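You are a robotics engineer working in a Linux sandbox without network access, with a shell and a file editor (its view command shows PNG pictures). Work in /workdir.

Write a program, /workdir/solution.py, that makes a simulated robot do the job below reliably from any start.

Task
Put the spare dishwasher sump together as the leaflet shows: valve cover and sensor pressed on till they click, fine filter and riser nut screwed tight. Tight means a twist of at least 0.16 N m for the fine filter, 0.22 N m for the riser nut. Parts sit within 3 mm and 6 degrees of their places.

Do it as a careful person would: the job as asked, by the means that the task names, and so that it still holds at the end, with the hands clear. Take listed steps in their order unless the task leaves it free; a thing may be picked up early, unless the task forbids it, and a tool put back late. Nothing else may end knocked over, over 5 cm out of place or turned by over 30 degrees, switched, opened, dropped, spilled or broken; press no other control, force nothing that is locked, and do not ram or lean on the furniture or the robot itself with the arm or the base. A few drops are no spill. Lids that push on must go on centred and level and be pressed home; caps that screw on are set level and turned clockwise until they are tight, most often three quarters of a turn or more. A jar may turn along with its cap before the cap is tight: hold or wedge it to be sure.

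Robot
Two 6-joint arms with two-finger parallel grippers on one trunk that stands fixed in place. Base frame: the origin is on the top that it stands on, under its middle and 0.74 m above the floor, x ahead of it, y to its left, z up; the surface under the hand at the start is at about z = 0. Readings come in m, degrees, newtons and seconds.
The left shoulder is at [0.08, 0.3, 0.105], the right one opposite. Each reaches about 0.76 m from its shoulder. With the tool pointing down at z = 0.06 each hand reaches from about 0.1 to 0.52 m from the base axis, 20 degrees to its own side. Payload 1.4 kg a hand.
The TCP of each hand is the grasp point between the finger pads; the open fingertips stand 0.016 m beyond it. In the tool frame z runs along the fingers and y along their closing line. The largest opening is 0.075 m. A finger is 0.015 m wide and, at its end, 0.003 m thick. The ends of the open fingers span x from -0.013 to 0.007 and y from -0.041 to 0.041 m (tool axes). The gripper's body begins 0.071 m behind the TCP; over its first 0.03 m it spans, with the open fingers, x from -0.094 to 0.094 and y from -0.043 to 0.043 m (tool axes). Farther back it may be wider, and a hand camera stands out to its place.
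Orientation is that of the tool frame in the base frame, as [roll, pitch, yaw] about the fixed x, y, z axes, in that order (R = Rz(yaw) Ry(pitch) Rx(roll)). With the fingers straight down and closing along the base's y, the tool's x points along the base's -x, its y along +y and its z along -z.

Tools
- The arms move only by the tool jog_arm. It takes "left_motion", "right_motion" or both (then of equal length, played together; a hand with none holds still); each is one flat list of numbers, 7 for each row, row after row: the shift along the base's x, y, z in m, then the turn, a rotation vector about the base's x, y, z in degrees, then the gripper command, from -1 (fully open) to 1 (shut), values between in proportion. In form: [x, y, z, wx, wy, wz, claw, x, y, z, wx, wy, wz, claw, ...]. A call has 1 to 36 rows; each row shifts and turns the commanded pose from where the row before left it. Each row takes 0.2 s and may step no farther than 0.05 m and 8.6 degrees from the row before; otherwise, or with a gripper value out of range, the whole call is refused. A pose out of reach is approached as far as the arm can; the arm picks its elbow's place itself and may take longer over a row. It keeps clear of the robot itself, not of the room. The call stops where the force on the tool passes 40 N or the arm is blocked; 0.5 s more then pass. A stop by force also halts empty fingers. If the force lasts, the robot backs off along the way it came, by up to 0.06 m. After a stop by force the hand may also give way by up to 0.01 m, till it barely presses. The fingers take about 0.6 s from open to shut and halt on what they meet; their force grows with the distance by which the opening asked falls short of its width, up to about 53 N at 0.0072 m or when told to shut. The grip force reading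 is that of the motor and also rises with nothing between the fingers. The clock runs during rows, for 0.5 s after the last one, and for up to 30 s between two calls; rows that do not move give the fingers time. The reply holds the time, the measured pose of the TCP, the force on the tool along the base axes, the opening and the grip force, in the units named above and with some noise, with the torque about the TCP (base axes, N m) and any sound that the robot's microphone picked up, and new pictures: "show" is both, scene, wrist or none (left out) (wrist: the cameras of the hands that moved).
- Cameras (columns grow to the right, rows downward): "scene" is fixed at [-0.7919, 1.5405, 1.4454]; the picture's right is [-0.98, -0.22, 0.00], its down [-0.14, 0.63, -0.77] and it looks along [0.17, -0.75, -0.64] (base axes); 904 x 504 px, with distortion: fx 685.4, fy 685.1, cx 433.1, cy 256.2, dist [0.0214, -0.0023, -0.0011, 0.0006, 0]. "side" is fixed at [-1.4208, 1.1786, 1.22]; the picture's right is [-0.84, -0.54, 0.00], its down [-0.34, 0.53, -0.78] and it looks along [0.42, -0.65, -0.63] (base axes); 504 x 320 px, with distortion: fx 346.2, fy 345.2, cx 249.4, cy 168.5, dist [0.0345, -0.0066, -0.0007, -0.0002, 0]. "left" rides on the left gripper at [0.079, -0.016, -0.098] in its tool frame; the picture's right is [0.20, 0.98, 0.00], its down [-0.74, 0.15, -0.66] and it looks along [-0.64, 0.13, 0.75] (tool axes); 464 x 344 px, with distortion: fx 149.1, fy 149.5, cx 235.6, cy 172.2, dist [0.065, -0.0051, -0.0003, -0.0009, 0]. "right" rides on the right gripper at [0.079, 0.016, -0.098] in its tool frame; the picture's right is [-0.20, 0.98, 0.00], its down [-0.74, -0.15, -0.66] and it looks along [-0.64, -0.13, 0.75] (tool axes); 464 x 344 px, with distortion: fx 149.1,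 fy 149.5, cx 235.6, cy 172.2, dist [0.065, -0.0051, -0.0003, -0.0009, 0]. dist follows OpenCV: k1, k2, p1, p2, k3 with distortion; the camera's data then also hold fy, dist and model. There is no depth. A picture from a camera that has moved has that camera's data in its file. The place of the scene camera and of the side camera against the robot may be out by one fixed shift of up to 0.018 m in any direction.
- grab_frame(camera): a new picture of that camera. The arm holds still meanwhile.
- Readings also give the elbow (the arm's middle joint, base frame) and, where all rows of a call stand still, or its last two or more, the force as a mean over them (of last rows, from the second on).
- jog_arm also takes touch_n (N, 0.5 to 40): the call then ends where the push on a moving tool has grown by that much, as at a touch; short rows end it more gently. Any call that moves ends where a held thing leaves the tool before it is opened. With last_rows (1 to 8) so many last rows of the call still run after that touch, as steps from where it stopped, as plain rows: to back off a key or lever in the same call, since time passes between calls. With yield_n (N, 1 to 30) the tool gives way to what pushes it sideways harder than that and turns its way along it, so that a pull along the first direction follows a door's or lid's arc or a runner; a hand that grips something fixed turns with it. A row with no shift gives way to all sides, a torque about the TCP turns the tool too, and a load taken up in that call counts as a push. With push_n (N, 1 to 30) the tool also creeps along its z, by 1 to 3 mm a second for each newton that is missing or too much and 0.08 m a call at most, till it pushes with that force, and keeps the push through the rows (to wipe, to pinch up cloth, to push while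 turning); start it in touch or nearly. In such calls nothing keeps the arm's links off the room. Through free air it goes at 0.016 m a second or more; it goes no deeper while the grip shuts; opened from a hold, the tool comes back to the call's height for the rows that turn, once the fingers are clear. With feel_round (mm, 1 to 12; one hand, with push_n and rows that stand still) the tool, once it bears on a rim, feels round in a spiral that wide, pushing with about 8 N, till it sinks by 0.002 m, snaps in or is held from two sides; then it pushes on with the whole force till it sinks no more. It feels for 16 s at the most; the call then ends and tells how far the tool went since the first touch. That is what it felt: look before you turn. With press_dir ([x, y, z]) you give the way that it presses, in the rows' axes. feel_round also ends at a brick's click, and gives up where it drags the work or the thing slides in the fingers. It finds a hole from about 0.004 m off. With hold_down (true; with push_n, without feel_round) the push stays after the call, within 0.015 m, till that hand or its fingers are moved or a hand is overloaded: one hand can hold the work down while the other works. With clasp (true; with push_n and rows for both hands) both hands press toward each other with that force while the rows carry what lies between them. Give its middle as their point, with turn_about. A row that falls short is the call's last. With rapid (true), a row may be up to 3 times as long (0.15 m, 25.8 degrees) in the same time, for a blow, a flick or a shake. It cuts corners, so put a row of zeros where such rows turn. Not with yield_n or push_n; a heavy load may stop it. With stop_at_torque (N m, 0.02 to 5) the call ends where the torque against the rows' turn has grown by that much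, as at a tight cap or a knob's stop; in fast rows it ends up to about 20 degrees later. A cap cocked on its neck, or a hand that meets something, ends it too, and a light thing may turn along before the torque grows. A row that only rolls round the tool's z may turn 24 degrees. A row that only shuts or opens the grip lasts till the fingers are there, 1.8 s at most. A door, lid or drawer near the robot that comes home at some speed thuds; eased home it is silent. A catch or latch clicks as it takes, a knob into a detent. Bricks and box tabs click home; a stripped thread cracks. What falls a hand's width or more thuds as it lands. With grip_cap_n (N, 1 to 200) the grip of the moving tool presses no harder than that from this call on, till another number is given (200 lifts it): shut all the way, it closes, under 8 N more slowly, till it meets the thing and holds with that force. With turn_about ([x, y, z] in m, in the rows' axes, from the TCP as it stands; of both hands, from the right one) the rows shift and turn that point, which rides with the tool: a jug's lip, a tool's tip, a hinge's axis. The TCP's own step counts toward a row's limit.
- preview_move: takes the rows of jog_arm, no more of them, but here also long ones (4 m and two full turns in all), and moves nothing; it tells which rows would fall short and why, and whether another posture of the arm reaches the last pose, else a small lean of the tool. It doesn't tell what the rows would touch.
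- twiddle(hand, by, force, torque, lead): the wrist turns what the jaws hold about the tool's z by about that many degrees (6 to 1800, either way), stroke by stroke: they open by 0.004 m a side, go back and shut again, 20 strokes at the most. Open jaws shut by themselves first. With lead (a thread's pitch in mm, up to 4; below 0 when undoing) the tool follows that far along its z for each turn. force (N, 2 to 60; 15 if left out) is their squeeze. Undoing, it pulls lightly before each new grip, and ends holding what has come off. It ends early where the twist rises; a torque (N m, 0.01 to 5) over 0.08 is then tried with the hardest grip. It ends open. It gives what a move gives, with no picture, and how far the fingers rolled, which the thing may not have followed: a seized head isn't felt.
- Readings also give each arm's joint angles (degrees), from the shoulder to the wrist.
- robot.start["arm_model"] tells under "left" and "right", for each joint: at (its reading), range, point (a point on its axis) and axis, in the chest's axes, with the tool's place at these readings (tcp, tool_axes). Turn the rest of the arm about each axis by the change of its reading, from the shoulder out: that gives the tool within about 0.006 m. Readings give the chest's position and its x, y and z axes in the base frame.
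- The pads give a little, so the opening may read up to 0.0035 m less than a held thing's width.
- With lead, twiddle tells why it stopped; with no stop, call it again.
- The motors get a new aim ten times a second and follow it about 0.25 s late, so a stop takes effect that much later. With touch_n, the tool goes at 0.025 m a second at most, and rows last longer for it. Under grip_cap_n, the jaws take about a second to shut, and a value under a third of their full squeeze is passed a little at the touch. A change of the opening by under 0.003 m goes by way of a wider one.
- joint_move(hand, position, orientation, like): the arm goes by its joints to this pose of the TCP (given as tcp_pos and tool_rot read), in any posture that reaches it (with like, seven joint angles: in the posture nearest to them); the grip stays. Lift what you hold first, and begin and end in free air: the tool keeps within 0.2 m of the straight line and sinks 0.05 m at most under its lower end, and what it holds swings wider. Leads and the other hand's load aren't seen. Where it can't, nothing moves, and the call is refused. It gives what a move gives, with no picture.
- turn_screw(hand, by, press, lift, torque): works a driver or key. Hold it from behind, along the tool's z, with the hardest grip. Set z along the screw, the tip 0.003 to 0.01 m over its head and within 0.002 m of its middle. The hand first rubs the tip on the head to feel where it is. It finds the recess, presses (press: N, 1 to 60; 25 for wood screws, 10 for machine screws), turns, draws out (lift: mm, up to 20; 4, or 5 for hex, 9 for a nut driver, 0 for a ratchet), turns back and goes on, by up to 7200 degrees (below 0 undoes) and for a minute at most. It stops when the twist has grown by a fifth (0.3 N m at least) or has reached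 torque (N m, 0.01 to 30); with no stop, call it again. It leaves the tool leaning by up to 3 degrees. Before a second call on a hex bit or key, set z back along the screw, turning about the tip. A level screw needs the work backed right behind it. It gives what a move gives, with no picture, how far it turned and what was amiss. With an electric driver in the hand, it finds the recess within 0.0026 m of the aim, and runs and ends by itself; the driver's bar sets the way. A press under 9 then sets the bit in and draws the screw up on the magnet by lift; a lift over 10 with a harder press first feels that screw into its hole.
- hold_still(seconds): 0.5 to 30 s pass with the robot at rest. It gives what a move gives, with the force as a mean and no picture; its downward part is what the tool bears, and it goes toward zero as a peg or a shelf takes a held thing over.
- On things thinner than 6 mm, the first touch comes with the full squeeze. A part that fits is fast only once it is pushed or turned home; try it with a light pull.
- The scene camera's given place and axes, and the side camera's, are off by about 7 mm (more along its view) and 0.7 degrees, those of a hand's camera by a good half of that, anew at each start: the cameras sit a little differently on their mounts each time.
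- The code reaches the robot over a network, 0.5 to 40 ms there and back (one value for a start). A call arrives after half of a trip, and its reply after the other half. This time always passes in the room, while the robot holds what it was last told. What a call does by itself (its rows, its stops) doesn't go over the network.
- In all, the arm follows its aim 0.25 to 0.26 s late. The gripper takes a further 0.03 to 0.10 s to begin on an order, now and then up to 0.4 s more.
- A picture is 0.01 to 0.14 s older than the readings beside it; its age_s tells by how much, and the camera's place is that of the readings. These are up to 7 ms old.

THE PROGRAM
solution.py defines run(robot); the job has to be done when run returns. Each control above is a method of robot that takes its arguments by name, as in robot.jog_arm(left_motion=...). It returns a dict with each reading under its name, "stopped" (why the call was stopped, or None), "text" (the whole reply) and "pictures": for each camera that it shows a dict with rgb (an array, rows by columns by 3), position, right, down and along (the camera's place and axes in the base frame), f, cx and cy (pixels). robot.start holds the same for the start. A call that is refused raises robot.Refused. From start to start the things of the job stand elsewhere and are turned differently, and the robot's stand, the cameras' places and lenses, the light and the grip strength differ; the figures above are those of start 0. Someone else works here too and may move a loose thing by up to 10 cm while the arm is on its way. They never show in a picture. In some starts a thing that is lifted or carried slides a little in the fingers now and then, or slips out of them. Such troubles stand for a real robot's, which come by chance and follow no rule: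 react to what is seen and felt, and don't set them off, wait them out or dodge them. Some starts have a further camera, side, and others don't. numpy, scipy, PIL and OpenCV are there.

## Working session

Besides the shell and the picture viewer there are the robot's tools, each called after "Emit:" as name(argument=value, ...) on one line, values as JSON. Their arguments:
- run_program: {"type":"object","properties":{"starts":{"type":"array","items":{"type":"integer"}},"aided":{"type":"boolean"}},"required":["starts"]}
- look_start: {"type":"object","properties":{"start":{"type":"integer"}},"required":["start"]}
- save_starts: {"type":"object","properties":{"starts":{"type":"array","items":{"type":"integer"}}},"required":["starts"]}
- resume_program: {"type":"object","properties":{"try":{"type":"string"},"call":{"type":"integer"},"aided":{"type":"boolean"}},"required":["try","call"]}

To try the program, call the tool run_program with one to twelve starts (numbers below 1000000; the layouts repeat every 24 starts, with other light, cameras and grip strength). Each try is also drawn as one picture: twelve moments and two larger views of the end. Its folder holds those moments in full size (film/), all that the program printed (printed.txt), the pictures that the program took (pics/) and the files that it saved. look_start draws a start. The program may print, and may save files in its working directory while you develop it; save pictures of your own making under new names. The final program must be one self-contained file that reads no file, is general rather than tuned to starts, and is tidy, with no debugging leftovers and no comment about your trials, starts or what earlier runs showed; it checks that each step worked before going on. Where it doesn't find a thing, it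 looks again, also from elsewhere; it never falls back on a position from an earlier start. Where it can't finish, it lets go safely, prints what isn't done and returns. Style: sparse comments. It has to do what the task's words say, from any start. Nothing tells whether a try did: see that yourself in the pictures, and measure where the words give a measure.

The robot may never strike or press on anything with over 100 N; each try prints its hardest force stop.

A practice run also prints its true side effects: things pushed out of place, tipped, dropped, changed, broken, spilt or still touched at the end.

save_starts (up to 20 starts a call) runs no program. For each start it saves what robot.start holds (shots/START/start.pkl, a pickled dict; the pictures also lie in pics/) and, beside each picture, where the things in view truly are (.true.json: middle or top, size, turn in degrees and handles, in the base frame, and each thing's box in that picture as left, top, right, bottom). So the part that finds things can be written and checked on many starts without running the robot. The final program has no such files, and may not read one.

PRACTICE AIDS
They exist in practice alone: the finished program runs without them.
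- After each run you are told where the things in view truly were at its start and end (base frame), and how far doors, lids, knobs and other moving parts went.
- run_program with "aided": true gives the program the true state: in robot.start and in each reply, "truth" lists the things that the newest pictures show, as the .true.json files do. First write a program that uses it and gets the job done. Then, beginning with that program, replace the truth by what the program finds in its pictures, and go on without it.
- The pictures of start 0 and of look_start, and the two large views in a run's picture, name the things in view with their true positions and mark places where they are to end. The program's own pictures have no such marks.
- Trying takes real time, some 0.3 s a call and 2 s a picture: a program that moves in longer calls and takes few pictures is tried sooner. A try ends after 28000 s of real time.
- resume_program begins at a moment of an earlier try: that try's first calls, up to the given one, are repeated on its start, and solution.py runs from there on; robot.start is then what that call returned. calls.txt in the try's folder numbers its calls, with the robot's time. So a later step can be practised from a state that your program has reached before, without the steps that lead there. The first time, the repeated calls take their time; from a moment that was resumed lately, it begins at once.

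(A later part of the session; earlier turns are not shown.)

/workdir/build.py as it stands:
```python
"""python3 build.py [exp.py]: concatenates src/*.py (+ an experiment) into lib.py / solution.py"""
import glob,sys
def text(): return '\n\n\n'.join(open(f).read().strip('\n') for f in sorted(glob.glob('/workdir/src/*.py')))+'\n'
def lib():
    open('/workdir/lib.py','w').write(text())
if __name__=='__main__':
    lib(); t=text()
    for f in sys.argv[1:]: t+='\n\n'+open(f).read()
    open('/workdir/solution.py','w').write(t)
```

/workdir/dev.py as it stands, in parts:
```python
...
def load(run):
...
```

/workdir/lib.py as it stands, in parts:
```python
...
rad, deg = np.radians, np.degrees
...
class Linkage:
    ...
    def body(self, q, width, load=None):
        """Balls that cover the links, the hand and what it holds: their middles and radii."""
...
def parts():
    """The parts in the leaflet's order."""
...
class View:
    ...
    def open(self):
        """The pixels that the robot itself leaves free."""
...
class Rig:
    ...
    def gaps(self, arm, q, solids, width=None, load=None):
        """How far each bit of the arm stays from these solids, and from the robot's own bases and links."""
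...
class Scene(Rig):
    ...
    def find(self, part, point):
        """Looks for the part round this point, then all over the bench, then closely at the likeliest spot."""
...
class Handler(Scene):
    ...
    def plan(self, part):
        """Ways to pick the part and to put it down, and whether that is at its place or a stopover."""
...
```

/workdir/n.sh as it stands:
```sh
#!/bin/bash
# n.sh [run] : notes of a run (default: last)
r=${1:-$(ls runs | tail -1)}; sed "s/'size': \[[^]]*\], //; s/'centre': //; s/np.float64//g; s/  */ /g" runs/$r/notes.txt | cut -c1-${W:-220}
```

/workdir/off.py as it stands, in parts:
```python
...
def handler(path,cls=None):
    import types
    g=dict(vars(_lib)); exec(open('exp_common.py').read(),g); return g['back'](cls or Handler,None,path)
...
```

View /workdir/v/a.png

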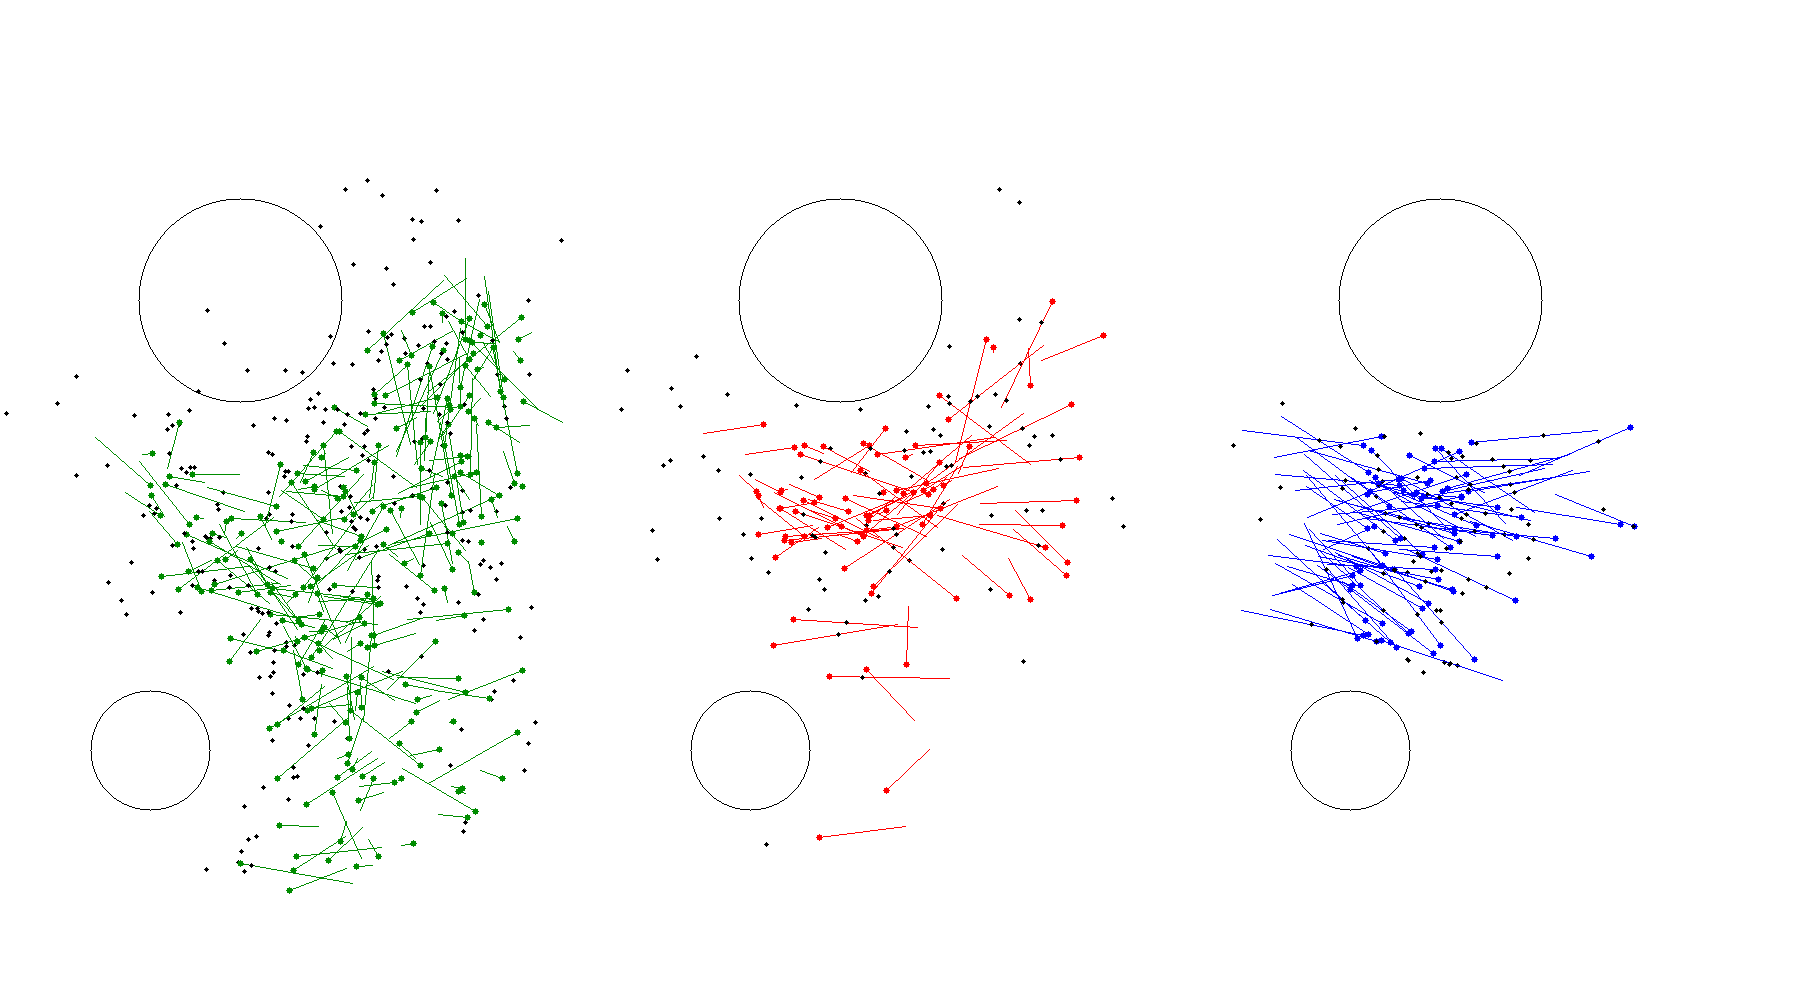

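```bash
cd /workdir && cat > t114.py <<'E'
import pickle, re, numpy as np
from scipy.optimize import minimize
T,P,y=pickle.load(open('guardTP.pkl','rb'))
rows=pickle.load(open('guardrows.pkl','rb'))
M=np.array([r[4] for r in rows]); R=rows[0][5]
q=np.array([r[2] for r in rows])
# positives: last row only
pos=y==1; neg=y==0
# pairwise: tool-frame grid point vs base-frame grid point (sphere-sphere), greedy
pts=np.array([(x,yy,z) for x in np.arange(-0.1,0.121,0.02) for yy in np.arange(-0.04,0.041,0.02) for z in np.arange(-0.2,0.021,0.02)],dtype=np.float32)
W=(np.einsum('nij,pj->npi',T[:,:3,:3],pts)+T[:,None,:3,3]).astype(np.float32)
B=np.array([(x,yy,z) for x in np.arange(-0.06,0.121,0.02) for yy in np.arange(0,0.34,0.03) for z in np.arange(-0.02,0.2,0.03)],dtype=np.float32)
left=pos.copy()
Wn=W[neg]; thr=np.array([np.partition(np.linalg.norm(Wn-b,axis=-1),3,axis=0)[3] for b in B])
Wp=W[pos]; cover=np.array([np.linalg.norm(Wp-b,axis=-1)<t for b,t in zip(B,thr)])  # B,n,p
left=np.ones(pos.sum(),bool)
for it in range(8):
    c=cover[:,left].sum(1); i,j=np.unravel_index(c.argmax(),c.shape)
    print(c.max(),B[i].round(2),pts[j].round(2),thr[i,j].round(3)); left&=~cover[i,:,j]
print('low z of hand',[ (np.percentile((M[s][:,11:,2]-R[11:]).min(1),[5,25,50,75,95])).round(3) for s in (pos,neg)])
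print('cam z',[ np.percentile(M[s][:,23,2],[5,25,50,75,95]).round(3) for s in (pos,neg)])
print('tcp z',[ np.percentile(T[s][:,2,3],[5,25,50,75,95]).round(3) for s in (pos,neg)])
E
python3 t114.py
```

```text
30 [0.06 0.18 0.04] [-0.02  0.   -0.02] 0.057
12 [ 0.04  0.27 -0.02] [-0.02  0.   -0.06] 0.166
9 [0.06 0.24 0.01] [-0.08  0.   -0.06] 0.116
8 [0.04 0.27 0.1 ] [-0.02  0.   -0.04] 0.1
7 [ 0.06  0.24 -0.02] [ 0.1  -0.02 -0.1 ] 0.09
7 [0.08 0.24 0.04] [-0.02  0.04 -0.  ] 0.053
5 [-0.06  0.    0.04] [ 0.02  0.   -0.04] 0.151
3 [0.04 0.33 0.01] [ 0.04 -0.02 -0.02] 0.145
low z of hand [array([0.003, 0.016, 0.025, 0.043, 0.085]), array([0.009, 0.028, 0.058, 0.081, 0.105])]
cam z [array([0.046, 0.103, 0.161, 0.186, 0.218]), array([0.058, 0.119, 0.164, 0.2  , 0.235])]
tcp z [array([0.023, 0.034, 0.049, 0.064, 0.105]), array([0.027, 0.053, 0.079, 0.103, 0.123])]
```

```bash
cd /workdir && cat > t115.py <<'E'
import pickle, re, numpy as np
from scipy.optimize import minimize
T,P,y=pickle.load(open('guardTP.pkl','rb'))
rows=pickle.load(open('guardrows.pkl','rb'))
M=np.array([r[4] for r in rows])[:,10:]; R=rows[0][5][10:]
G=np.array([r[8].min() for r in rows])
pos=y==1; neg=y==0; use=pos|neg
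def box(p,X):
    lo=np.array([p[0],p[2],-1]); hi=np.array([p[1],0.5,p[3]])
    d=np.maximum(lo-X,X-hi); return np.linalg.norm(np.maximum(d,0),axis=-1)+np.minimum(d.max(-1),0)-p[4]
def f(p):
    a=(box(p,M)-R).min(1)
    b=(np.hypot(M[...,0]-p[6],M[...,1])-R).min(1)-p[5]
    return np.minimum(a,b)
def loss(p):
    d=f(p)/0.003
    return 4*np.logaddexp(0,np.clip(d[pos],-50,4)).sum()+np.logaddexp(0,-np.clip(d[neg],-4,50)).sum()
for p0 in ([0.04,0.08,0.2,0.03,0.03,0.06,0],[0.0,0.12,0.16,0.06,0.0,0.06,0],[0.06,0.06,0.2,0.0,0.07,0.06,0]):
    r=minimize(loss,p0,method='Nelder-Mead',options=dict(maxfev=900,initial_simplex=np.vstack([p0,p0+0.015*np.eye(7)])))
    d=f(r.x); print(r.x.round(3),round(r.fun),'pos missed',(d[pos]>0).sum(),'neg lost',(d[neg]<0).sum(), 'blue cov',(d[y==2]<0).sum()); print(np.sort(d[pos])[::-1][:20].round(3))
E
python3 t115.py
```

```text
[ 0.052  0.073  0.198  0.043  0.032  0.042 -0.002] 506 pos missed 24 neg lost 83 blue cov 46
[0.05  0.03  0.025 0.025 0.024 0.023 0.019 0.01  0.01  0.009 0.008 0.007
 0.005 0.005 0.005 0.004 0.004 0.004 0.003 0.002]
[ 0.034  0.092  0.18   0.047  0.012  0.042 -0.002] 492 pos missed 25 neg lost 66 blue cov 44
[0.053 0.037 0.035 0.034 0.032 0.03  0.025 0.024 0.02  0.019 0.019 0.009
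 0.008 0.007 0.006 0.005 0.005 0.004 0.003 0.002]
[ 0.116 -0.009  0.272 -0.044  0.157  0.042 -0.002] 486 pos missed 23 neg lost 73 blue cov 49
[0.044 0.024 0.019 0.018 0.017 0.016 0.015 0.015 0.014 0.013 0.009 0.009
 0.008 0.007 0.006 0.005 0.005 0.004 0.003 0.003]
```

```bash
cd /workdir && cat > t116.py <<'E'
import pickle, re, numpy as np
from scipy.optimize import minimize
T,P,y=pickle.load(open('guardTP.pkl','rb'))
rows=pickle.load(open('guardrows.pkl','rb'))
M=np.array([r[4] for r in rows]); R=rows[0][5]
G=np.array([r[8].min() for r in rows])
pos=y==1; neg=y==0
def box(lo,hi,X):
    d=np.maximum(lo-X,X-hi); return np.linalg.norm(np.maximum(d,0),axis=-1)+np.minimum(d.max(-1),0)
g=box(np.array([0.022,0.168,-1]),np.array([0.104,0.432,0.059]),M)-R
d=g[:,10:].min(1)
print((d[pos]>0).sum(),(d[neg]<0).sum())
for i in np.where(pos&(d>0))[0]:
    r=rows[i]; k=r[8].argmin()
    print(r[1][0],np.degrees(r[2]).round(0),'d',d[i].round(3),'G',G[i].round(3),k,'tcp',T[i,:3,3].round(3),'cam',M[i,23].round(3),r[7][r[7].find('short by')+9:][:24])
print('lost')
for i in np.where(neg&(d<-0.008))[0]:
    print(d[i].round(3),10+g[i,10:].argmin(),M[i,10+g[i,10:].argmin()].round(3))
E
python3 t116.py
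```

```text
20 83
l [ -5.  12. 138.  75.  65.  23.] d 0.005 G 0.008 130 tcp [0.132 0.22  0.055] cam [0.164 0.224 0.186] 0.009 m and 2.0 degrees;
l [ 71. -36. 135.  83. 107.  94.] d 0.02 G 0.002 130 tcp [0.104 0.195 0.096] cam [0.009 0.137 0.171] 0.003 m and 0.0 degrees;
l [ 59. -30. 137.  74.  99. 102.] d 0.001 G 0.007 6 tcp [0.119 0.171 0.072] cam [0.057 0.091 0.16 ] 0.003 m and 1.0 degrees;
l [141. -26. 131.  82.  94. -30.] d 0.032 G 0.006 90 tcp [0.009 0.217 0.106] cam [0.074 0.244 0.22 ] 0.006 m and 4.0 degrees;
l [ 77.  16. 111.  64.  84.  30.] d 0.091 G -0.001 7 tcp [0.077 0.054 0.034] cam [0.025 0.084 0.154] 0.006 m and 1.0 degrees;
l [ 75.  22. 100.  61.  68.  83.] d 0.161 G 0.006 13 tcp [ 0.046 -0.058  0.058] cam [ 0.012 -0.08   0.186] 0.022 m and 2.0 degrees;
l [ 60.  24. 116.  70.  50.  48.] d 0.068 G 0.004 20 tcp [0.053 0.049 0.054] cam [0.077 0.032 0.185] 0.015 m and 2.0 degrees;
r [ 41. -27. 152.  53.  54.  93.] d 0.004 G 0.012 1 tcp [0.081 0.105 0.064] cam [0.088 0.089 0.198] 0.007 m and 1.0 degrees;
r [ 93. -30. 130.  85.  93. -35.] d 0.041 G -0.002 82 tcp [0.091 0.214 0.117] cam [0.124 0.283 0.227] 0.013 m and 8.0 degrees;
r [ 98. -40. 135.  82. 101.  74.] d 0.025 G -0.003 90 tcp [0.036 0.203 0.101] cam [-0.065  0.229  0.186] 0.02 m and 2.0 degrees; 
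r [ 60.  16. 133.  62.  36.  54.] d 0.02 G 0.004 26 tcp [0.015 0.069 0.07 ] cam [0.064 0.062 0.196] 0.023 m and 4.0 degrees;
r [ 12. -40. 134.  82.  72. -80.] d 0.048 G -0.002 114 tcp [0.162 0.268 0.102] cam [0.151 0.381 0.174] 0.009 m and 4.0 degrees;
l [ -4. -32. 149.  63.  53. -91.] d 0.029 G -0.004 7 tcp [0.187 0.243 0.037] cam [0.162 0.371 0.069] 0.003 m and 1.0 degrees;
l [ 52.   1. 135.  84.  66.  25.] d 0.019 G 0.005 130 tcp [0.033 0.197 0.094] cam [0.043 0.176 0.226] 0.012 m and 2.0 degrees;
l [ 26. -26. 143.  73.  68.  64.] d 0.002 G -0.004 9 tcp [0.102 0.171 0.078] cam [0.088 0.136 0.207] 0.004 m and 1.0 degrees;
l [ 60.  23. 125.  71.  47.  40.] d 0.029 G 0.019 13 tcp [0.029 0.087 0.057] cam [0.066 0.068 0.184] 0.017 m and 3.0 degrees;
l [ 69.   1. 129.  27.  46. -58.] d 0.086 G 0.0 116 tcp [ 0.091 -0.027  0.044] cam [0.176 0.076 0.052] 0.003 m and 1.0 degrees;
l [107. -28. 134.  80.  96. -41.] d 0.02 G -0.004 106 tcp [0.08  0.203 0.095] cam [0.126 0.252 0.212] 0.011 m and 6.0 degrees;
r [ 73. -32. 131.  83.  87.  45.] d 0.035 G -0.001 90 tcp [0.049 0.202 0.111] cam [-0.028  0.225  0.219] 0.016 m and 1.0 degrees;
r [127. -31. 130.  82.  92. -44.] d 0.036 G 0.003 98 tcp [0.03  0.202 0.112] cam [0.107 0.23  0.218] 0.006 m and 4.0 degrees;
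lost
-0.009 11 [0.114 0.16  0.041]
-0.014 11 [0.112 0.181 0.048]
-0.009 23 [0.001 0.17  0.057]
-0.011 23 [0.118 0.159 0.069]
-0.018 23 [0.01  0.184 0.056]
-0.014 23 [0.115 0.157 0.032]
-0.018 11 [0.106 0.165 0.034]
-0.013 23 [0.076 0.165 0.075]
-0.025 23 [0.109 0.172 0.036]
-0.017 23 [0.117 0.176 0.03 ]
-0.016 23 [0.008 0.186 0.052]
-0.009 23 [0.125 0.181 0.031]
-0.019 23 [0.041 0.181 0.07 ]
-0.012 23 [0.106 0.185 0.077]
-0.028 23 [0.052 0.17  0.061]
-0.027 23 [0.093 0.165 0.053]
-0.029 29 [0.067 0.197 0.02 ]
-0.012 23 [0.069 0.164 0.077]
-0.015 23 [0.041 0.153 0.045]
-0.013 11 [0.094 0.179 0.068]
-0.022 23 [0.02  0.162 0.064]
-0.016 23 [0.08  0.154 0.035]
-0.009 25 [0.081 0.185 0.05 ]
-0.021 23 [0.113 0.175 0.056]
-0.022 23 [0.103 0.16  0.055]
-0.018 23 [0.01  0.174 0.054]
-0.016 23 [0.117 0.177 0.065]
-0.022 13 [0.104 0.174 0.048]
-0.021 23 [0.113 0.193 0.049]
-0.021 23 [0.098 0.159 0.045]
-0.008 23 [0.09  0.178 0.081]
-0.009 23 [0.047 0.147 0.033]
-0.014 14 [0.112 0.172 0.059]
-0.009 128 [0.101 0.172 0.054]
-0.022 23 [0.112 0.187 0.055]
-0.028 23 [0.086 0.166 0.029]
-0.018 23 [0.113 0.167 0.066]
```

```bash
cd /workdir && cat t30.py; cat off.py | head -80; ls runs/042_start232 | head -40; grep -n "would meet" runs/042_start232/calls.txt | head
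```

```text
from off import *
import lib; np.set_printoptions(precision=0)
class Done(Exception): pass
def pick(s,part,way,slide=np.zeros(3)): s.got=(way,slide); raise Done
Job.pick=pick
for n in map(int,sys.argv[1:]):
    S=charted(n); out=[]
    for p in S.parts:
        if p.pose is None: out.append(p.name.split()[1][:4]+':none'); continue
        t0=time.time(); cov=S.covered(p); plan=None if cov else S.plan(p); nm=p.name.split()[1][:4]
        if plan is None:
            try: S.extract(p)
            except Done: w,sl=S.got; out.append(f"{nm}:{'COV' if cov else 'EXTR'}({w.arm.side[0]} c{w.cost:.1f} o{1000*w.opening:.0f} yaw{deg(hand_yaw(w.hand)):.0f} p{deg(np.arcsin(w.hand[2,0])):.0f} {1000*sl[:2]} {time.time()-t0:.0f}s)")
            except Trouble as e: out.append(f'{nm}:IMPOSSIBLE')
        else: out.append(f"{nm}:{plan[0].arm.side[0]}{'' if plan[2] else '+'}{price(plan):.1f}")
        p.pose,p.done=S.sump@p.home,True
    print(n,*out,flush=True)
import build; build.lib()
from lib import *
import lib as _lib; _lib.note=_lib.tru=_lib.slid=lambda *a: None
import pickle,sys,time,glob,json,os
np.set_printoptions(precision=4,suppress=True,linewidth=170)
def loadlog(run,upto=999):
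    L=pickle.load(open(f'runs/{run}/log.pkl','rb')); arms=[Linkage(L[0],h) for h in ('left','right')]; V=[]
    for i,r in enumerate(L[:upto+1]):
        for a in arms:
            if a.side in r.get('pictures',{}): V.append(View(a,arms,r)); V[-1].i=i
    return L,arms,V
def report(arms,V):
    for a in arms:
        t=a.errors; print(a.side[0],'dq',deg(t[:6]).round(1),'base',(1000*t[6:9]).round(1),deg(t[9:12]).round(2),'sag',deg(t[12:15]).round(2),'mount',(1000*t[15:18]).round(1),deg(t[18:]).round(2))
    d=np.array([v.slop for v in V]); print('  slop',(1000*d[:,:3].std(0)).round(2),deg(d[:,3:].std(0)).round(3))
def crop(v,P,half,px=480,gamma=0.75,img=None):
    P=np.array(P,float); d=P-v.eye; L=norm(d); z=d/L; x=np.cross(z,UP)
    if norm(x)<0.15: x=-v.pose[:3,0]; x=x-z*(x@z)
    x/=norm(x); y=np.cross(z,x); s=(np.arange(px)-px/2+0.5)/px*2*half
    uv=v.project(P+s[None,:,None]*x+s[:,None,None]*y)
    im=sample(v.colours if img is None else img,uv,cv2.INTER_CUBIC,cv2.BORDER_CONSTANT).clip(0,255)
    eye=v.eye.copy()
    f=lambda Q: (lambda w:(np.stack([w@x,w@y],-1)/(w@z)[...,None]*L/(2*half)*px+px/2-0.5))(np.asarray(Q)-eye)
    return np.ascontiguousarray((255*(im[...,::-1]/255.)**gamma).astype(np.uint8)),f
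def dots(im,uv,col=(0,0,255),r=1.2):
    for q in np.reshape(uv,(-1,2)):
        if np.abs(q).max()<5000: cv2.circle(im,tuple((q*16).astype(int)),int(r*16),col,-1,cv2.LINE_AA,4)
def label(im,t): cv2.putText(im,str(t),(2,13),0,0.45,(0,0,255),1); return im
def tile(ims,cols,out='v/a.png'):
    ims=list(ims)
    while len(ims)%cols: ims.append(np.zeros_like(ims[0]))
    cv2.imwrite(out,np.vstack([np.hstack(ims[i:i+cols]) for i in range(0,len(ims),cols)]))
def truth(L,upto=None):
    D={}
    for r in L[:upto]:
        for t in r.get('truth',[]): D[t['name']]=t
    return D
def cal(run):
    f=f'runs/{run}/cal.pkl'; L,arms,V=loadlog(run)
    if not os.path.exists(f):
        calibrate(arms,V[:20],True)
        for v in V: v.update()
        calibrate(arms,V[:40],False); pickle.dump(([a.errors for a in arms],[v.slop for v in V]),open(f,'wb'))
    E,S=pickle.load(open(f,'rb'))
    for a,e in zip(arms,E): a.errors=e
    for v,s in zip(V,S): v.slop=s; v.update()
    return L,arms,V
def scene(run):
    L,arms,V=cal(run)
    class R: start=L[0]
    S=Scene(R)
    for a,b in zip(S.arms,arms): a.errors=b.errors; a.note(L[-1])
    S.views=V; return L,S
def stored(n):
    S=pickle.load(open(f'runs/008_start{n}/scene.pkl','rb')); S.__class__=Handler; P=parts()
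    for a,b in zip(P,S.parts): a.pose=b.pose
    S.parts=P; S.plate=P[4]; return S
def film(run,calls,point,half=0.04,px=260,cols=6,state=None):
    """crops of the hand pictures of these calls round a point (sump frame mm, or 'tcp')"""
    L=pickle.load(open(f'runs/{run}/log.pkl','rb')); st=state or sorted(glob.glob(f'runs/{run}/state_*.pkl'))[0]; d=pickle.load(open(st,'rb')); arms=[]
    for x in d['arms']: a=Arm.__new__(Arm); a.__dict__.update(x); arms.append(a)
    base=int(open(f'runs/{run}/base.txt').read()) if os.path.exists(f'runs/{run}/base.txt') else 0; ims=[]; V=[]
    for i,r in enumerate(L):
        if i+base in calls:
            for a in arms:
                if a.side in r.get('pictures',{}):
                    v=View(a,arms,r); v.i=i+base; V.append(v); P=carry(v.hand,[0,0,0.01]) if point=='tcp' else carry(d['sump'],np.array(point)/1000); ims.append(label(crop(v,P,half,px)[0],i+base))
    if ims: tile(ims,min(cols,len(ims)))
    return L,V,d
def state(run,n):
    d=pickle.load(open(f'runs/{run}/state_{n}.pkl','rb')); arms=[]
    for x in d['arms']: a=Arm.__new__(Arm); a.__dict__.update(x); arms.append(a)
    return d,arms
def views(run,arms,calls):
    L=pickle.load(open(f'runs/{run}/log.pkl','rb')); base=int(open(f'runs/{run}/base.txt').read()); V=[]
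    for i in calls:
        for a in arms:
            if a.side in L[i-base].get('pictures',{}): V.append(View(a,arms,L[i-base])); V[-1].i=i; V[-1].truth={t['name']:t for t in L[i-base].get('truth',[])}
    return V
def overlay(v,items,P,half=0.03,px=500):
base.txt
calls.pkl
calls.txt
film
film.png
log.pkl
notes.txt
pics
printed.txt
solution.py
state_111.pkl
state_131.pkl
state_157.pkl
state_162.pkl
state_175.pkl
state_182.pkl
state_195.pkl
state_199.pkl
state_212.pkl
state_216.pkl
state_229.pkl
state_233.pkl
state_246.pkl
state_250.pkl
state_263.pkl
state_267.pkl
state_280.pkl
state_284.pkl
state_297.pkl
state_49.pkl
state_67.pkl
state_72.pkl
state_86.pkl
```

```bash
cd /workdir && cat exp_run.py exp_common.py mk.sh sm.sh; W=200 ./n.sh 042_start232 | tail -60
```

```text
_run,_advance,_recover,_Job=run,Job.advance,Job.recover,Job
def _adv(S,part):
    keep(S); return _advance(S,part)
def _rec(S,part):
    keep(S); return _recover(S,part)
Job.advance,Job.recover=_adv,_rec
RESUME=None
def run(robot):
    global Job
    robot=Spy(robot); t0=time.time()
    try:
        if robot.start['t']>1:
            def miss(f):
                q=[a['q'] for a in pickle.load(open(f,'rb'))['arms']]; return sum(abs(rad(np.array(robot.start[s+'_joint angles'])[Linkage.JOINTS])-x).sum() for s,x in zip(('left','right'),q))
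            S=back(_Job,robot,min(RESUME,key=miss)); S.survey=lambda: None; inst=S.install; S.install=lambda p: p.done or inst(p); Job=lambda r: S
        _run(robot)
    except Exception: print(traceback.format_exc())
    finally: note('END',round(time.time()-t0),round(time.process_time())); robot.save()
import pickle,io,os,traceback,time
np.set_printoptions(precision=1,suppress=True,linewidth=170)
SPY=[None]
def note(*a):
    s=SPY[0]; line=' '.join([str(s.base+len(s.log)-1)]+[('%.4g'%x if isinstance(x,float) else str(x)) for x in a]); s.notes.append(line)
class Spy:
    """records every call and reply"""
    def __init__(s,robot): s._r=robot; s.start=robot.start; s.Refused=robot.Refused; s.log=[robot.start]; s.calls=[None]; s.notes=[]; s.base=0; SPY[0]=s
    def __getattr__(s,name):
        def call(**k):
            r=getattr(s._r,name)(**k); s.log.append(r); s.calls.append((name,k)); [note('STOP',l) for l in r['text'].split('\n') if 'leant' in l]; return r
        return call
    def save(s):
        pickle.dump(s.log,open('log.pkl','wb')); pickle.dump(s.calls,open('calls.pkl','wb')); open('base.txt','w').write(str(s.base)); open('notes.txt','w').write('\n'.join(s.notes)+'\n')
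def keep(S):
    d=dict(S.__dict__); d['views']=[]; d['reply']=None; n=SPY[0].base+len(SPY[0].log)-1
    d['arms']=[a.__dict__ for a in S.arms]; d['parts']=[{k:v for k,v in p.__dict__.items() if k in ('pose','done')} for p in S.parts]; d.pop('plate'); d.pop('seal')
    for k in ('walls','cloths'): d[k]=[h.__dict__ for h in d[k]]
    d['trays']=list(S.trays.values()); d.pop('furniture'); d.pop('aim'); d.pop('setbacks'); d.pop('robot'); d.pop('survey',0); d.pop('install',0)
    pickle.dump(d,open('state_%d.pkl'%n,'wb')); note('KEEP')
def back(cls,robot,path):
    d=pickle.load(open(path,'rb')); S=cls.__new__(cls); S.__dict__.update(d); S.robot=robot; S.setbacks=[]; S.aim=(None,None)
    def make(c,x): o=c.__new__(c); o.__dict__.update(x); return o
    S.arms=[make(Arm,{'stance':np.eye(3),'cast':colour_cast(pickle.load(open(os.path.dirname(path)+'/log.pkl','rb'))[0]['pictures'][x['side']]) if 'cast' not in x else 0,**x}) for x in d['arms']]; S.parts=parts(); S.plate=S.parts[4]; S.seal=S.parts[0]
    for p,x in zip(S.parts,d['parts']): p.__dict__.update(x)
    S.walls,S.cloths=[[make(Heap,x) for x in d[k]] for k in ('walls','cloths')]; S.trays={t:T for (p,t),T in zip(TRAYS,d['trays'])}
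    S.furniture=[drum(45,(0,900))]+[Solid((20,100),(-105,105),(0,8)).at(frame(a.foot*[0,1,0])) for a in S.arms]
    if robot is not None:
        robot.base=int(path.split('_')[-1][:-4]); S.reply=robot.start
        for a in S.arms: a.note(robot.start)
    return S
def sound(S): return S.reply.get('heard')

def tru(S,name):
    for t in S.reply.get('truth',[]):
        if t['name']==name: return {k:t[k] for k in t if k in ('centre','top','tilt','turn','size')}
def extra(S): return [l for l in S.reply['text'].split('\n') if not l.startswith(('left_','right_','t:','chest','truth'))][:6]
def slid(S,arm,part,pose):
    for t in S.reply.get('truth',[]):
        if t['name']==part.name: return (1000*(np.array(t['centre'])-carry(pose,UP*part.shape.height/2))).round(1),t['tilt']
#!/bin/bash
# mk.sh [run@call ...] : dev build of the whole program, able to resume from these states
python3 build.py exp_common.py exp_run.py
L=""; for x in "$@"; do f=/workdir/runs/${x%@*}/state_${x#*@}.pkl; [ -f $f ] || echo MISSING $f; L="$L'$f',"; done
sed -i "s#^RESUME=None#RESUME=[$L]#" solution.py
python3 -m py_compile solution.py
#!/bin/bash
# sm.sh [prefix] : events of all runs with this prefix (default: last)
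p=${1:-$(ls runs | tail -1 | cut -c1-3)}
for r in runs/${p}_*; do echo "== $r"; grep -a "TROUBLE\|STOP\|END\|find" $r/notes.txt | sed 's/  */ /g; s/np.float64//g; s/array//g' | cut -c1-${W:-170}; done
160 hover water sensor 0.79 [ 0.1 -1.4 -0.1 0. -0. -5.8]
162 TROUBLE water sensor an arm cannot go that way
162 KEEP
167 find_sump 0.97 [ 0.1 -0.8 -0. 2.7 -0.1 -1.4]
175 spot water sensor 0 [119. -63. 0.] 0.76 0.91 0.1112
175 find water sensor (array([119.8, -61.1, 8.2]), (83.6131533439775))
175 KEEP
178 hover water sensor 0.77 [ -0.6 -1.4 -0. 0.1 -0. -12.9]
181 down [-0. -0.7 -3.4 2.3 -0.7 1.3]
182 TROUBLE water sensor an arm cannot go that way
182 KEEP
187 find_sump 0.97 [-0.1 -0.2 -0. -1.5 -0.2 -0.3]
195 spot water sensor 0 [119. -63. 0.] 0.74 0.91 0.09883
195 find water sensor (array([119.6, -61.1, 8.2]), (84.32800940181411))
195 KEEP
198 hover water sensor 0.82 [-0.2 -0.7 -0.1 0. -0. 3.8]
199 TROUBLE water sensor an arm cannot go that way
199 KEEP
204 find_sump 0.96 [ 0.1 0.2 -0.2 2.5 0.2 -0.3]
212 spot water sensor 0 [119. -63. 0.] 0.72 0.94 0.08504
212 find water sensor (array([119.5, -61. , 8.2]), (85.12162421055068))
212 KEEP
215 hover water sensor 0.89 [ 0.3 -1.4 -0. 0. -0. -7.5]
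216 TROUBLE water sensor an arm cannot go that way
216 KEEP
221 find_sump 0.97 [-0.2 -0.1 0.4 -3.4 -0. 0.3]
229 spot water sensor 0 [119. -63. 0.] 0.7 0.94 0.01215
229 find water sensor (array([119.2, -60.9, 8. ]), (89.30359372491137))
229 KEEP
232 hover water sensor 0.92 [ 0.9 -0.4 -0.1 0. -0. -11.3]
233 TROUBLE water sensor an arm cannot go that way
233 KEEP
238 find_sump 0.94 [-0.1 0. -0.2 2.1 0.6 -0.9]
246 spot water sensor 0 [119. -63. 0.] 0.67 0.93 0.06756
246 find water sensor (array([119.2, -61. , 8.2]), (86.12635587105898))
246 KEEP
249 hover water sensor 0.82 [ 0.8 -0.9 -0.1 -0. 0. -5.5]
250 TROUBLE water sensor an arm cannot go that way
250 KEEP
255 find_sump 0.95 [ 0.1 -0.1 0.2 -0.7 -1.3 1.3]
263 spot water sensor 0 [119. -63. 0.] 0.67 0.95 0.04192
263 find water sensor (array([119.5, -60.9, 8.1]), (87.59750483328442))
263 KEEP
266 hover water sensor 0.8 [-0. -1.2 -0.1 0. -0. -2.8]
267 TROUBLE water sensor an arm cannot go that way
267 KEEP
272 find_sump 0.86 [-0.9 0.3 -0.6 4.8 2.5 2.6]
280 spot water sensor 0 [119. -63. 0.] 0.68 0.92 0.08607
280 find water sensor (array([119.6, -60.9, 8.2]), (85.06263217968754))
280 KEEP
283 hover water sensor 0.74 [-0.3 -1.7 -0.1 0.1 -0. 6.1]
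284 TROUBLE water sensor an arm cannot go that way
284 KEEP
289 find_sump 0.89 [ 1.2 0.1 0.3 -1.9 -1.6 -4. ]
297 spot water sensor 0 [119. -63. 0.] 0.72 0.91 0.08653
297 find water sensor (array([119.6, -61. , 8.2]), (85.0359386375433))
297 KEEP
300 hover water sensor 0.93 [ -0.1 -1.1 0. 0. -0. -10.4]
303 TROUBLE water sensor an arm cannot go that way
304 END 1379 174
```

```bash
cd /workdir && grep -n "def handler" -A14 off.py; grep -n "def charted" -A14 off.py; cat > t117.py <<'E'
from off import *
np.set_printoptions(precision=3)
def box(lo,hi,X):
    d=np.maximum(lo-X,X-hi); return np.linalg.norm(np.maximum(d,0),axis=-1)+np.minimum(d.max(-1),0)
for f in ('runs/042_start232/state_157.pkl','runs/042_start232/state_175.pkl'):
    S=handler(f,Job); p=S.parts[2]; print(p.name,p.middle,p.tilt)
    pick,put,final=S.plan(p)
    for w in (pick,put):
        a=w.arm; print(a.side,w.cost,deg(w.q).round(0),w.hand[:3,3])
        e=a.errors.copy(); 
        for E in (e,0*e):
            a.errors=E; m,r=a.body(w.q,w.opening); m=m*[1,a.sign,1]
            g=box(np.array([0.022,0.168,-1]),np.array([0.104,0.432,0.059]),m)-r; o=np.argsort(g[10:])[:4]+10
            print('   ',o,g[o],m[o[0]], 'G',S.gaps(a,w.q,S.furniture,w.opening).min())
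        a.errors=e; print(deg(e[:6]),e[6:9])
L=pickle.load(open('runs/042_start232/log.pkl','rb'))
for i in (162,182,199,216): print(L[i]['text'][:300].split('\n')[0], [l for l in L[i]['text'].split('\n') if 'meet' in l],L[i]['right_joint angles'],L[i]['left_joint angles'])
E
python3 t117.py
```

```text
85:def handler(path,cls=None):
86-    import types
87-    g=dict(vars(_lib)); exec(open('exp_common.py').read(),g); return g['back'](cls or Handler,None,path)
88-class Replay:
89-    """answers with the logged replies"""
90-    class Refused(Exception): pass
91-    def __init__(s,run): s.L=pickle.load(open(f'runs/{run}/log.pkl','rb')); s.start=s.L[0]; s.i=0
92-    def jog_arm(s,**k): s.i+=1; return s.L[s.i]
93-def plan_view(S,extra=(),out='v/a.png',z=0.01,lo=(-0.15,-0.75),hi=(0.7,0.75),step=0.0012,views=None):
94-    grid=lattice(lo,hi,step,z); im=top_view(views or S.views,grid).clip(0,255).astype(np.uint8)[...,::-1].copy()
95-    for sol,col in ((S.walls,(255,0,255)),(S.cloths,(0,255,255)),(S.things()+S.furniture,(0,255,0))):
96-        m=np.zeros(grid.shape[:2],bool)
97-        for h in (0.002,0.013,0.03): m|=gap(sol,grid*[1,1,0]+UP*h)<0
98-        im[m&~morphed(m,-1)]=col
99-    for P,r in extra:
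131:def charted(n,cls=None):
132-    run=SURVEYS[n]; S=surv(run,cls); P,S.sump,T,H=pickle.load(open(f'runs/{run}/chart.pkl','rb'))
133-    for p,x in zip(S.parts,P): p.pose=x
134-    S.trays={t:x for (p,t),x in zip(TRAYS,T)}
135-    def make(x): o=Heap.__new__(Heap); o.__dict__.update(x); return o
136-    S.walls,S.cloths=[make(H[0])],[make(h) for h in H[1:]]; S.shift=(np.array(S.truth['spare sump unit']['centre'])-carry(S.sump,[0.0155,0,0.041]))*[1,1,0]
137-    S.where=lambda p: np.array(S.truth[p.name]['centre'])-S.shift
138-    return S
water sensor [ 0.1 -0.1  0. ] 84.65429362377382
right 0.7610568817465622 [ 82. -29. 156.  17. 103.  19.] [ 0.1 -0.1  0. ]
    [ 23  24  17 148] [-0.  0.  0.  0.] [0.  0.2 0. ] G 0.011565604257582143
    [ 23  24  17 148] [-0.  0.  0.  0.] [0.  0.2 0. ] G 0.012180316202339787
[ 0.2 -0.1 -0.2 -1.4  1.4  0.3] [-0.  0. -0.]
right 3.143968262241218 [ 38.  -9. 154.  30.  50. 101.] [ 0.1 -0.1  0. ]
    [ 14  17  11 128] [0. 0. 0. 0.] [0.1 0.2 0.1] G 0.03218610721584641
    [ 14  17  11 128] [0. 0. 0. 0.] [0.1 0.2 0.1] G 0.033606190552172524
[ 0.2 -0.1 -0.2 -1.4  1.4  0.3] [-0.  0. -0.]
water sensor [ 0.1 -0.1  0. ] 83.6131533439775
right 0.7236046684993425 [ 82. -28. 155.  18. 102.  19.] [ 0.1 -0.1  0. ]
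    [ 23  24  17 148] [-0.  0.  0.  0.] [0.  0.2 0. ] G 0.0143781383584494
    [ 23  24  17 148] [-0.  0.  0.  0.] [0.  0.2 0.1] G 0.015098078319952822
[ 0.2 -0.1 -0.2 -1.4  1.4  0.3] [-0.  0. -0.]
right 3.139185785120234 [ 38.  -9. 154.  30.  50. 101.] [ 0.1 -0.1  0. ]
    [ 14  17  11 128] [0. 0. 0. 0.] [0.1 0.2 0.1] G 0.03218610721584641
    [ 14  17  11 128] [0. 0. 0. 0.] [0.1 0.2 0.1] G 0.033606190552172524
[ 0.2 -0.1 -0.2 -1.4  1.4  0.3] [-0.  0. -0.]
t: 370.3 ["right hand out of reach, approached as far as the arm can: row 1 (row 1: the arm would meet the robot's body; short by 0.007 m and 0.0 degrees)"] [82.0, -30.7, 0.0, 153.4, 21.7, 103.1, 19.0] [-29.7, -29.6, 0.0, 108.8, 78.0, 90.1, -0.7]
t: 423.0 ["right hand out of reach, approached as far as the arm can: row 1 (row 1: the arm would meet the robot's body; short by 0.004 m and 0.0 degrees)"] [82.2, -28.4, 0.0, 154.4, 19.5, 103.3, 19.9] [-29.8, -29.7, 0.0, 108.8, 78.0, 90.1, -0.5]
t: 473.6 ["right hand out of reach, approached as far as the arm can: row 2 (row 2: the arm would meet the robot's body; short by 0.005 m and 0.0 degrees)"] [81.5, -31.3, 0.0, 152.7, 22.6, 102.1, 17.5] [-29.5, -29.6, 0.0, 108.9, 77.8, 90.2, -0.2]
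t: 529.8 ["right hand out of reach, approached as far as the arm can: row 2 (row 2: the arm would meet the robot's body; short by 0.009 m and 0.0 degrees)"] [81.7, -32.7, 0.0, 152.6, 23.3, 101.8, 16.5] [-30.2, -29.3, 0.0, 108.8, 78.2, 89.7, -1.1]
```

```bash
cd /workdir && cat > t118.py <<'E'
import pickle, numpy as np
np.set_printoptions(suppress=True,linewidth=170)
T,P,y=pickle.load(open('guardTP.pkl','rb'))
rows=pickle.load(open('guardrows.pkl','rb'))
M=np.array([r[4] for r in rows]); R=rows[0][5]
def box(lo,hi,X):
    d=np.maximum(lo-X,X-hi); return np.linalg.norm(np.maximum(d,0),axis=-1)+np.minimum(d.max(-1),0)
g=box(np.array([0.022,0.168,-1]),np.array([0.104,0.432,0.059]),M)-R
oth=np.delete(g,[23,24],1)[:,10:].min(1)
sel=(g[:,23]<0.005)&(oth>0.005)&(y<2)
for i in sorted(np.where(sel)[0],key=lambda i:g[i,23]):
    r=rows[i]; print(y[i],r[1][0],np.degrees(r[2]).round(0),(1000*M[i,23]).round(0),round(1000*g[i,23]),round(1000*r[8].min()),r[7][r[7].find('short by')+9:][:8] if y[i] else '')
E
python3 t118.py
```

```text
1 l [ 74. -40. 163.  12. 115.  23.] [ 61. 176.  32.] -38 1 0.029 m 
1 l [ 59. -47. 163.  12. 104.  11.] [ 99. 190.  48.] -35 10 0.015 m 
0 r [ 72. -32. 153.  25. 112.  29.] [ 52. 170.  61.] -28 28 
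0 r [ 64. -33. 156.  56. 140.  90.] [ 86. 166.  29.] -28 -3 
0 l [ 68. -40. 154.  45. 144.  64.] [ 93. 165.  53.] -27 24 
0 r [ 62. -45. 162.  20. 136.  37.] [109. 172.  36.] -25 7 
1 r [ 73. -38. 155.  16.  76. -13.] [ 92. 191.  65.] -24 16 0.004 m 
1 l [ 56. -35. 155.  18.  86.  -4.] [109. 207.  64.] -23 7 0.004 m 
1 r [ 53. -54. 160.  19.  97.   5.] [106. 207.  66.] -23 5 0.004 m 
0 r [ 66. -35. 157.   3.  90.  -0.] [103. 160.  55.] -22 29 
0 r [ 58. -47. 162.   6.  85.  -3.] [112. 187.  55.] -22 19 
0 l [ 92. -38. 151.  46. 137.  63.] [ 20. 162.  64.] -22 31 
0 r [ 52. -45. 156.  52. 143.  68.] [113. 193.  49.] -21 7 
0 r [ 72. -29. 152.  16.  63. -28.] [113. 175.  56.] -21 4 
0 r [ 71. -47. 162.  16. 138.  32.] [ 98. 159.  45.] -21 21 
0 r [ 67. -40. 153.  43. 118.  48.] [ 41. 181.  70.] -19 22 
0 r [ 60. -42. 158.   7. 101.   7.] [113. 167.  66.] -18 36 
0 r [106. -38. 152.  56. 149.  77.] [ 10. 174.  54.] -18 15 
0 l [ 92. -36. 156.  25. 114.  30.] [ 10. 184.  56.] -18 20 
0 r [ 73. -28. 157.  16.  50. -43.] [117. 176.  30.] -17 3 
0 l [ 64. -32. 156.  46. 135.  76.] [ 80. 154.  35.] -16 17 
0 r [ 61. -52. 159.  22. 136.  30.] [117. 177.  65.] -16 32 
0 r [103. -48. 160.  20. 123.  26.] [  8. 186.  52.] -16 17 
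1 l [ 38. -53. 161.  39. 133.  47.] [119. 210.  41.] -15 7 0.01 m a
0 l [ 83. -34. 154.  45. 139.  70.] [ 41. 153.  45.] -15 26 
0 l [ 65. -22. 157.  -4.  82.  -7.] [115. 157.  32.] -14 18 
0 r [ 78. -53. 159.  14. 120.  16.] [ 76. 165.  75.] -13 38 
0 l [ 69. -23. 147.  24. 100.  16.] [ 69. 164.  77.] -12 38 
0 r [ 62. -51. 153.  41. 143.  46.] [106. 185.  77.] -12 26 
0 l [ 65. -32. 153.   7.  70. -15.] [118. 159.  69.] -11 38 
0 r [ 88. -37. 165.  -8. 102.   7.] [ 47. 147.  33.] -9 1 
0 r [ 58. -38. 164.  -0.  56. -22.] [125. 181.  31.] -9 7 
0 l [107. -44. 157.  27. 138.  41.] [  1. 170.  57.] -9 27 
0 r [ 76. -47. 149.  54. 152.  64.] [ 90. 178.  81.] -8 18 
0 r [ 71. -57. 157.  23.  82.  -5.] [ 78. 207.  82.] -7 -4 
0 r [ 51. -49. 157.  17.  81.  -6.] [120. 207.  76.] -7 13 
0 r [ 53. -21. 148.  20.  86.  -6.] [127. 200.  64.] -6 22 
0 r [ 61. -38. 146.  70.  33. -89.] [122. 226.  75.] -6 -1 
0 r [ 55. -29. 148.  28.  96.  10.] [ 98. 194.  84.] -5 15 
0 r [ 66. -43. 152.  23. 110.  17.] [ 83. 175.  84.] -5 29 
0 l [ 88. -36. 145.  64. 139.  81.] [ 28. 161.  83.] -5 10 
0 r [ 73. -25. 146.  64.  39. -97.] [129. 186.  56.] -5 18 
0 r [ 81. -40. 152.  45. 112.  42.] [  7. 202.  80.] -4 13 
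0 l [ 74. -17. 147.   9.  74. -18.] [111. 143.  58.] -4 4 
0 l [ 70. -11. 140.  21.  81. -15.] [120. 153.  73.] -4 35 
0 r [ 69. -24. 148.  19.  63. -31.] [130. 167.  65.] -3 13 
0 r [ 71. -38. 152.  12.  65. -16.] [101. 160.  85.] -3 13 
0 l [117. -57. 160.  34. 134.  37.] [ -6. 212.  58.] -2 12 
0 r [ 89. -27. 145.  71. 134. 103.] [ 20. 142.  70.] -2 3 
0 l [ 44. -38. 160.  15.  75. -16.] [132. 234.  45.] -2 0 
0 l [ 68. -29. 149.  48. 141.  75.] [ 92. 139.  54.] -1 38 
0 r [ 56. -26. 152.  23. 127.  46.] [115. 139.  45.] 0 38 
0 r [ 63. -28. 150.  50. 128.  77.] [ 74. 137.  58.] 1 26 
0 r [ 51. -48. 164.  -1.  91.   1.] [135. 183.  51.] 1 27 
0 l [106. -56. 155.  30. 117.  20.] [  8. 208.  87.] 2 8 
0 l [ 66. -41. 152.  53. 109.  50.] [ 16. 198.  90.] 2 0 
0 r [ 50. -30. 153.  41. 140.  70.] [135. 160.  38.] 2 28 
0 l [ 51. -49. 156.  16.  58. -20.] [129. 200.  79.] 2 24 
0 l [ 69. -59. 157.  21. 114.  13.] [ 90. 184.  91.] 2 22 
0 r [ 65. -48. 152.  24. 120.  22.] [ 95. 170.  92.] 3 36 
0 l [ 42. -60. 159.  19.  88.  -1.] [126. 217.  84.] 3 8 
0 r [ 39. -57. 160.  15.  80.  -6.] [135. 220.  73.] 4 12 
0 r [ 55. -42. 149.  34. 115.  27.] [ 92. 183.  93.] 4 23 
```

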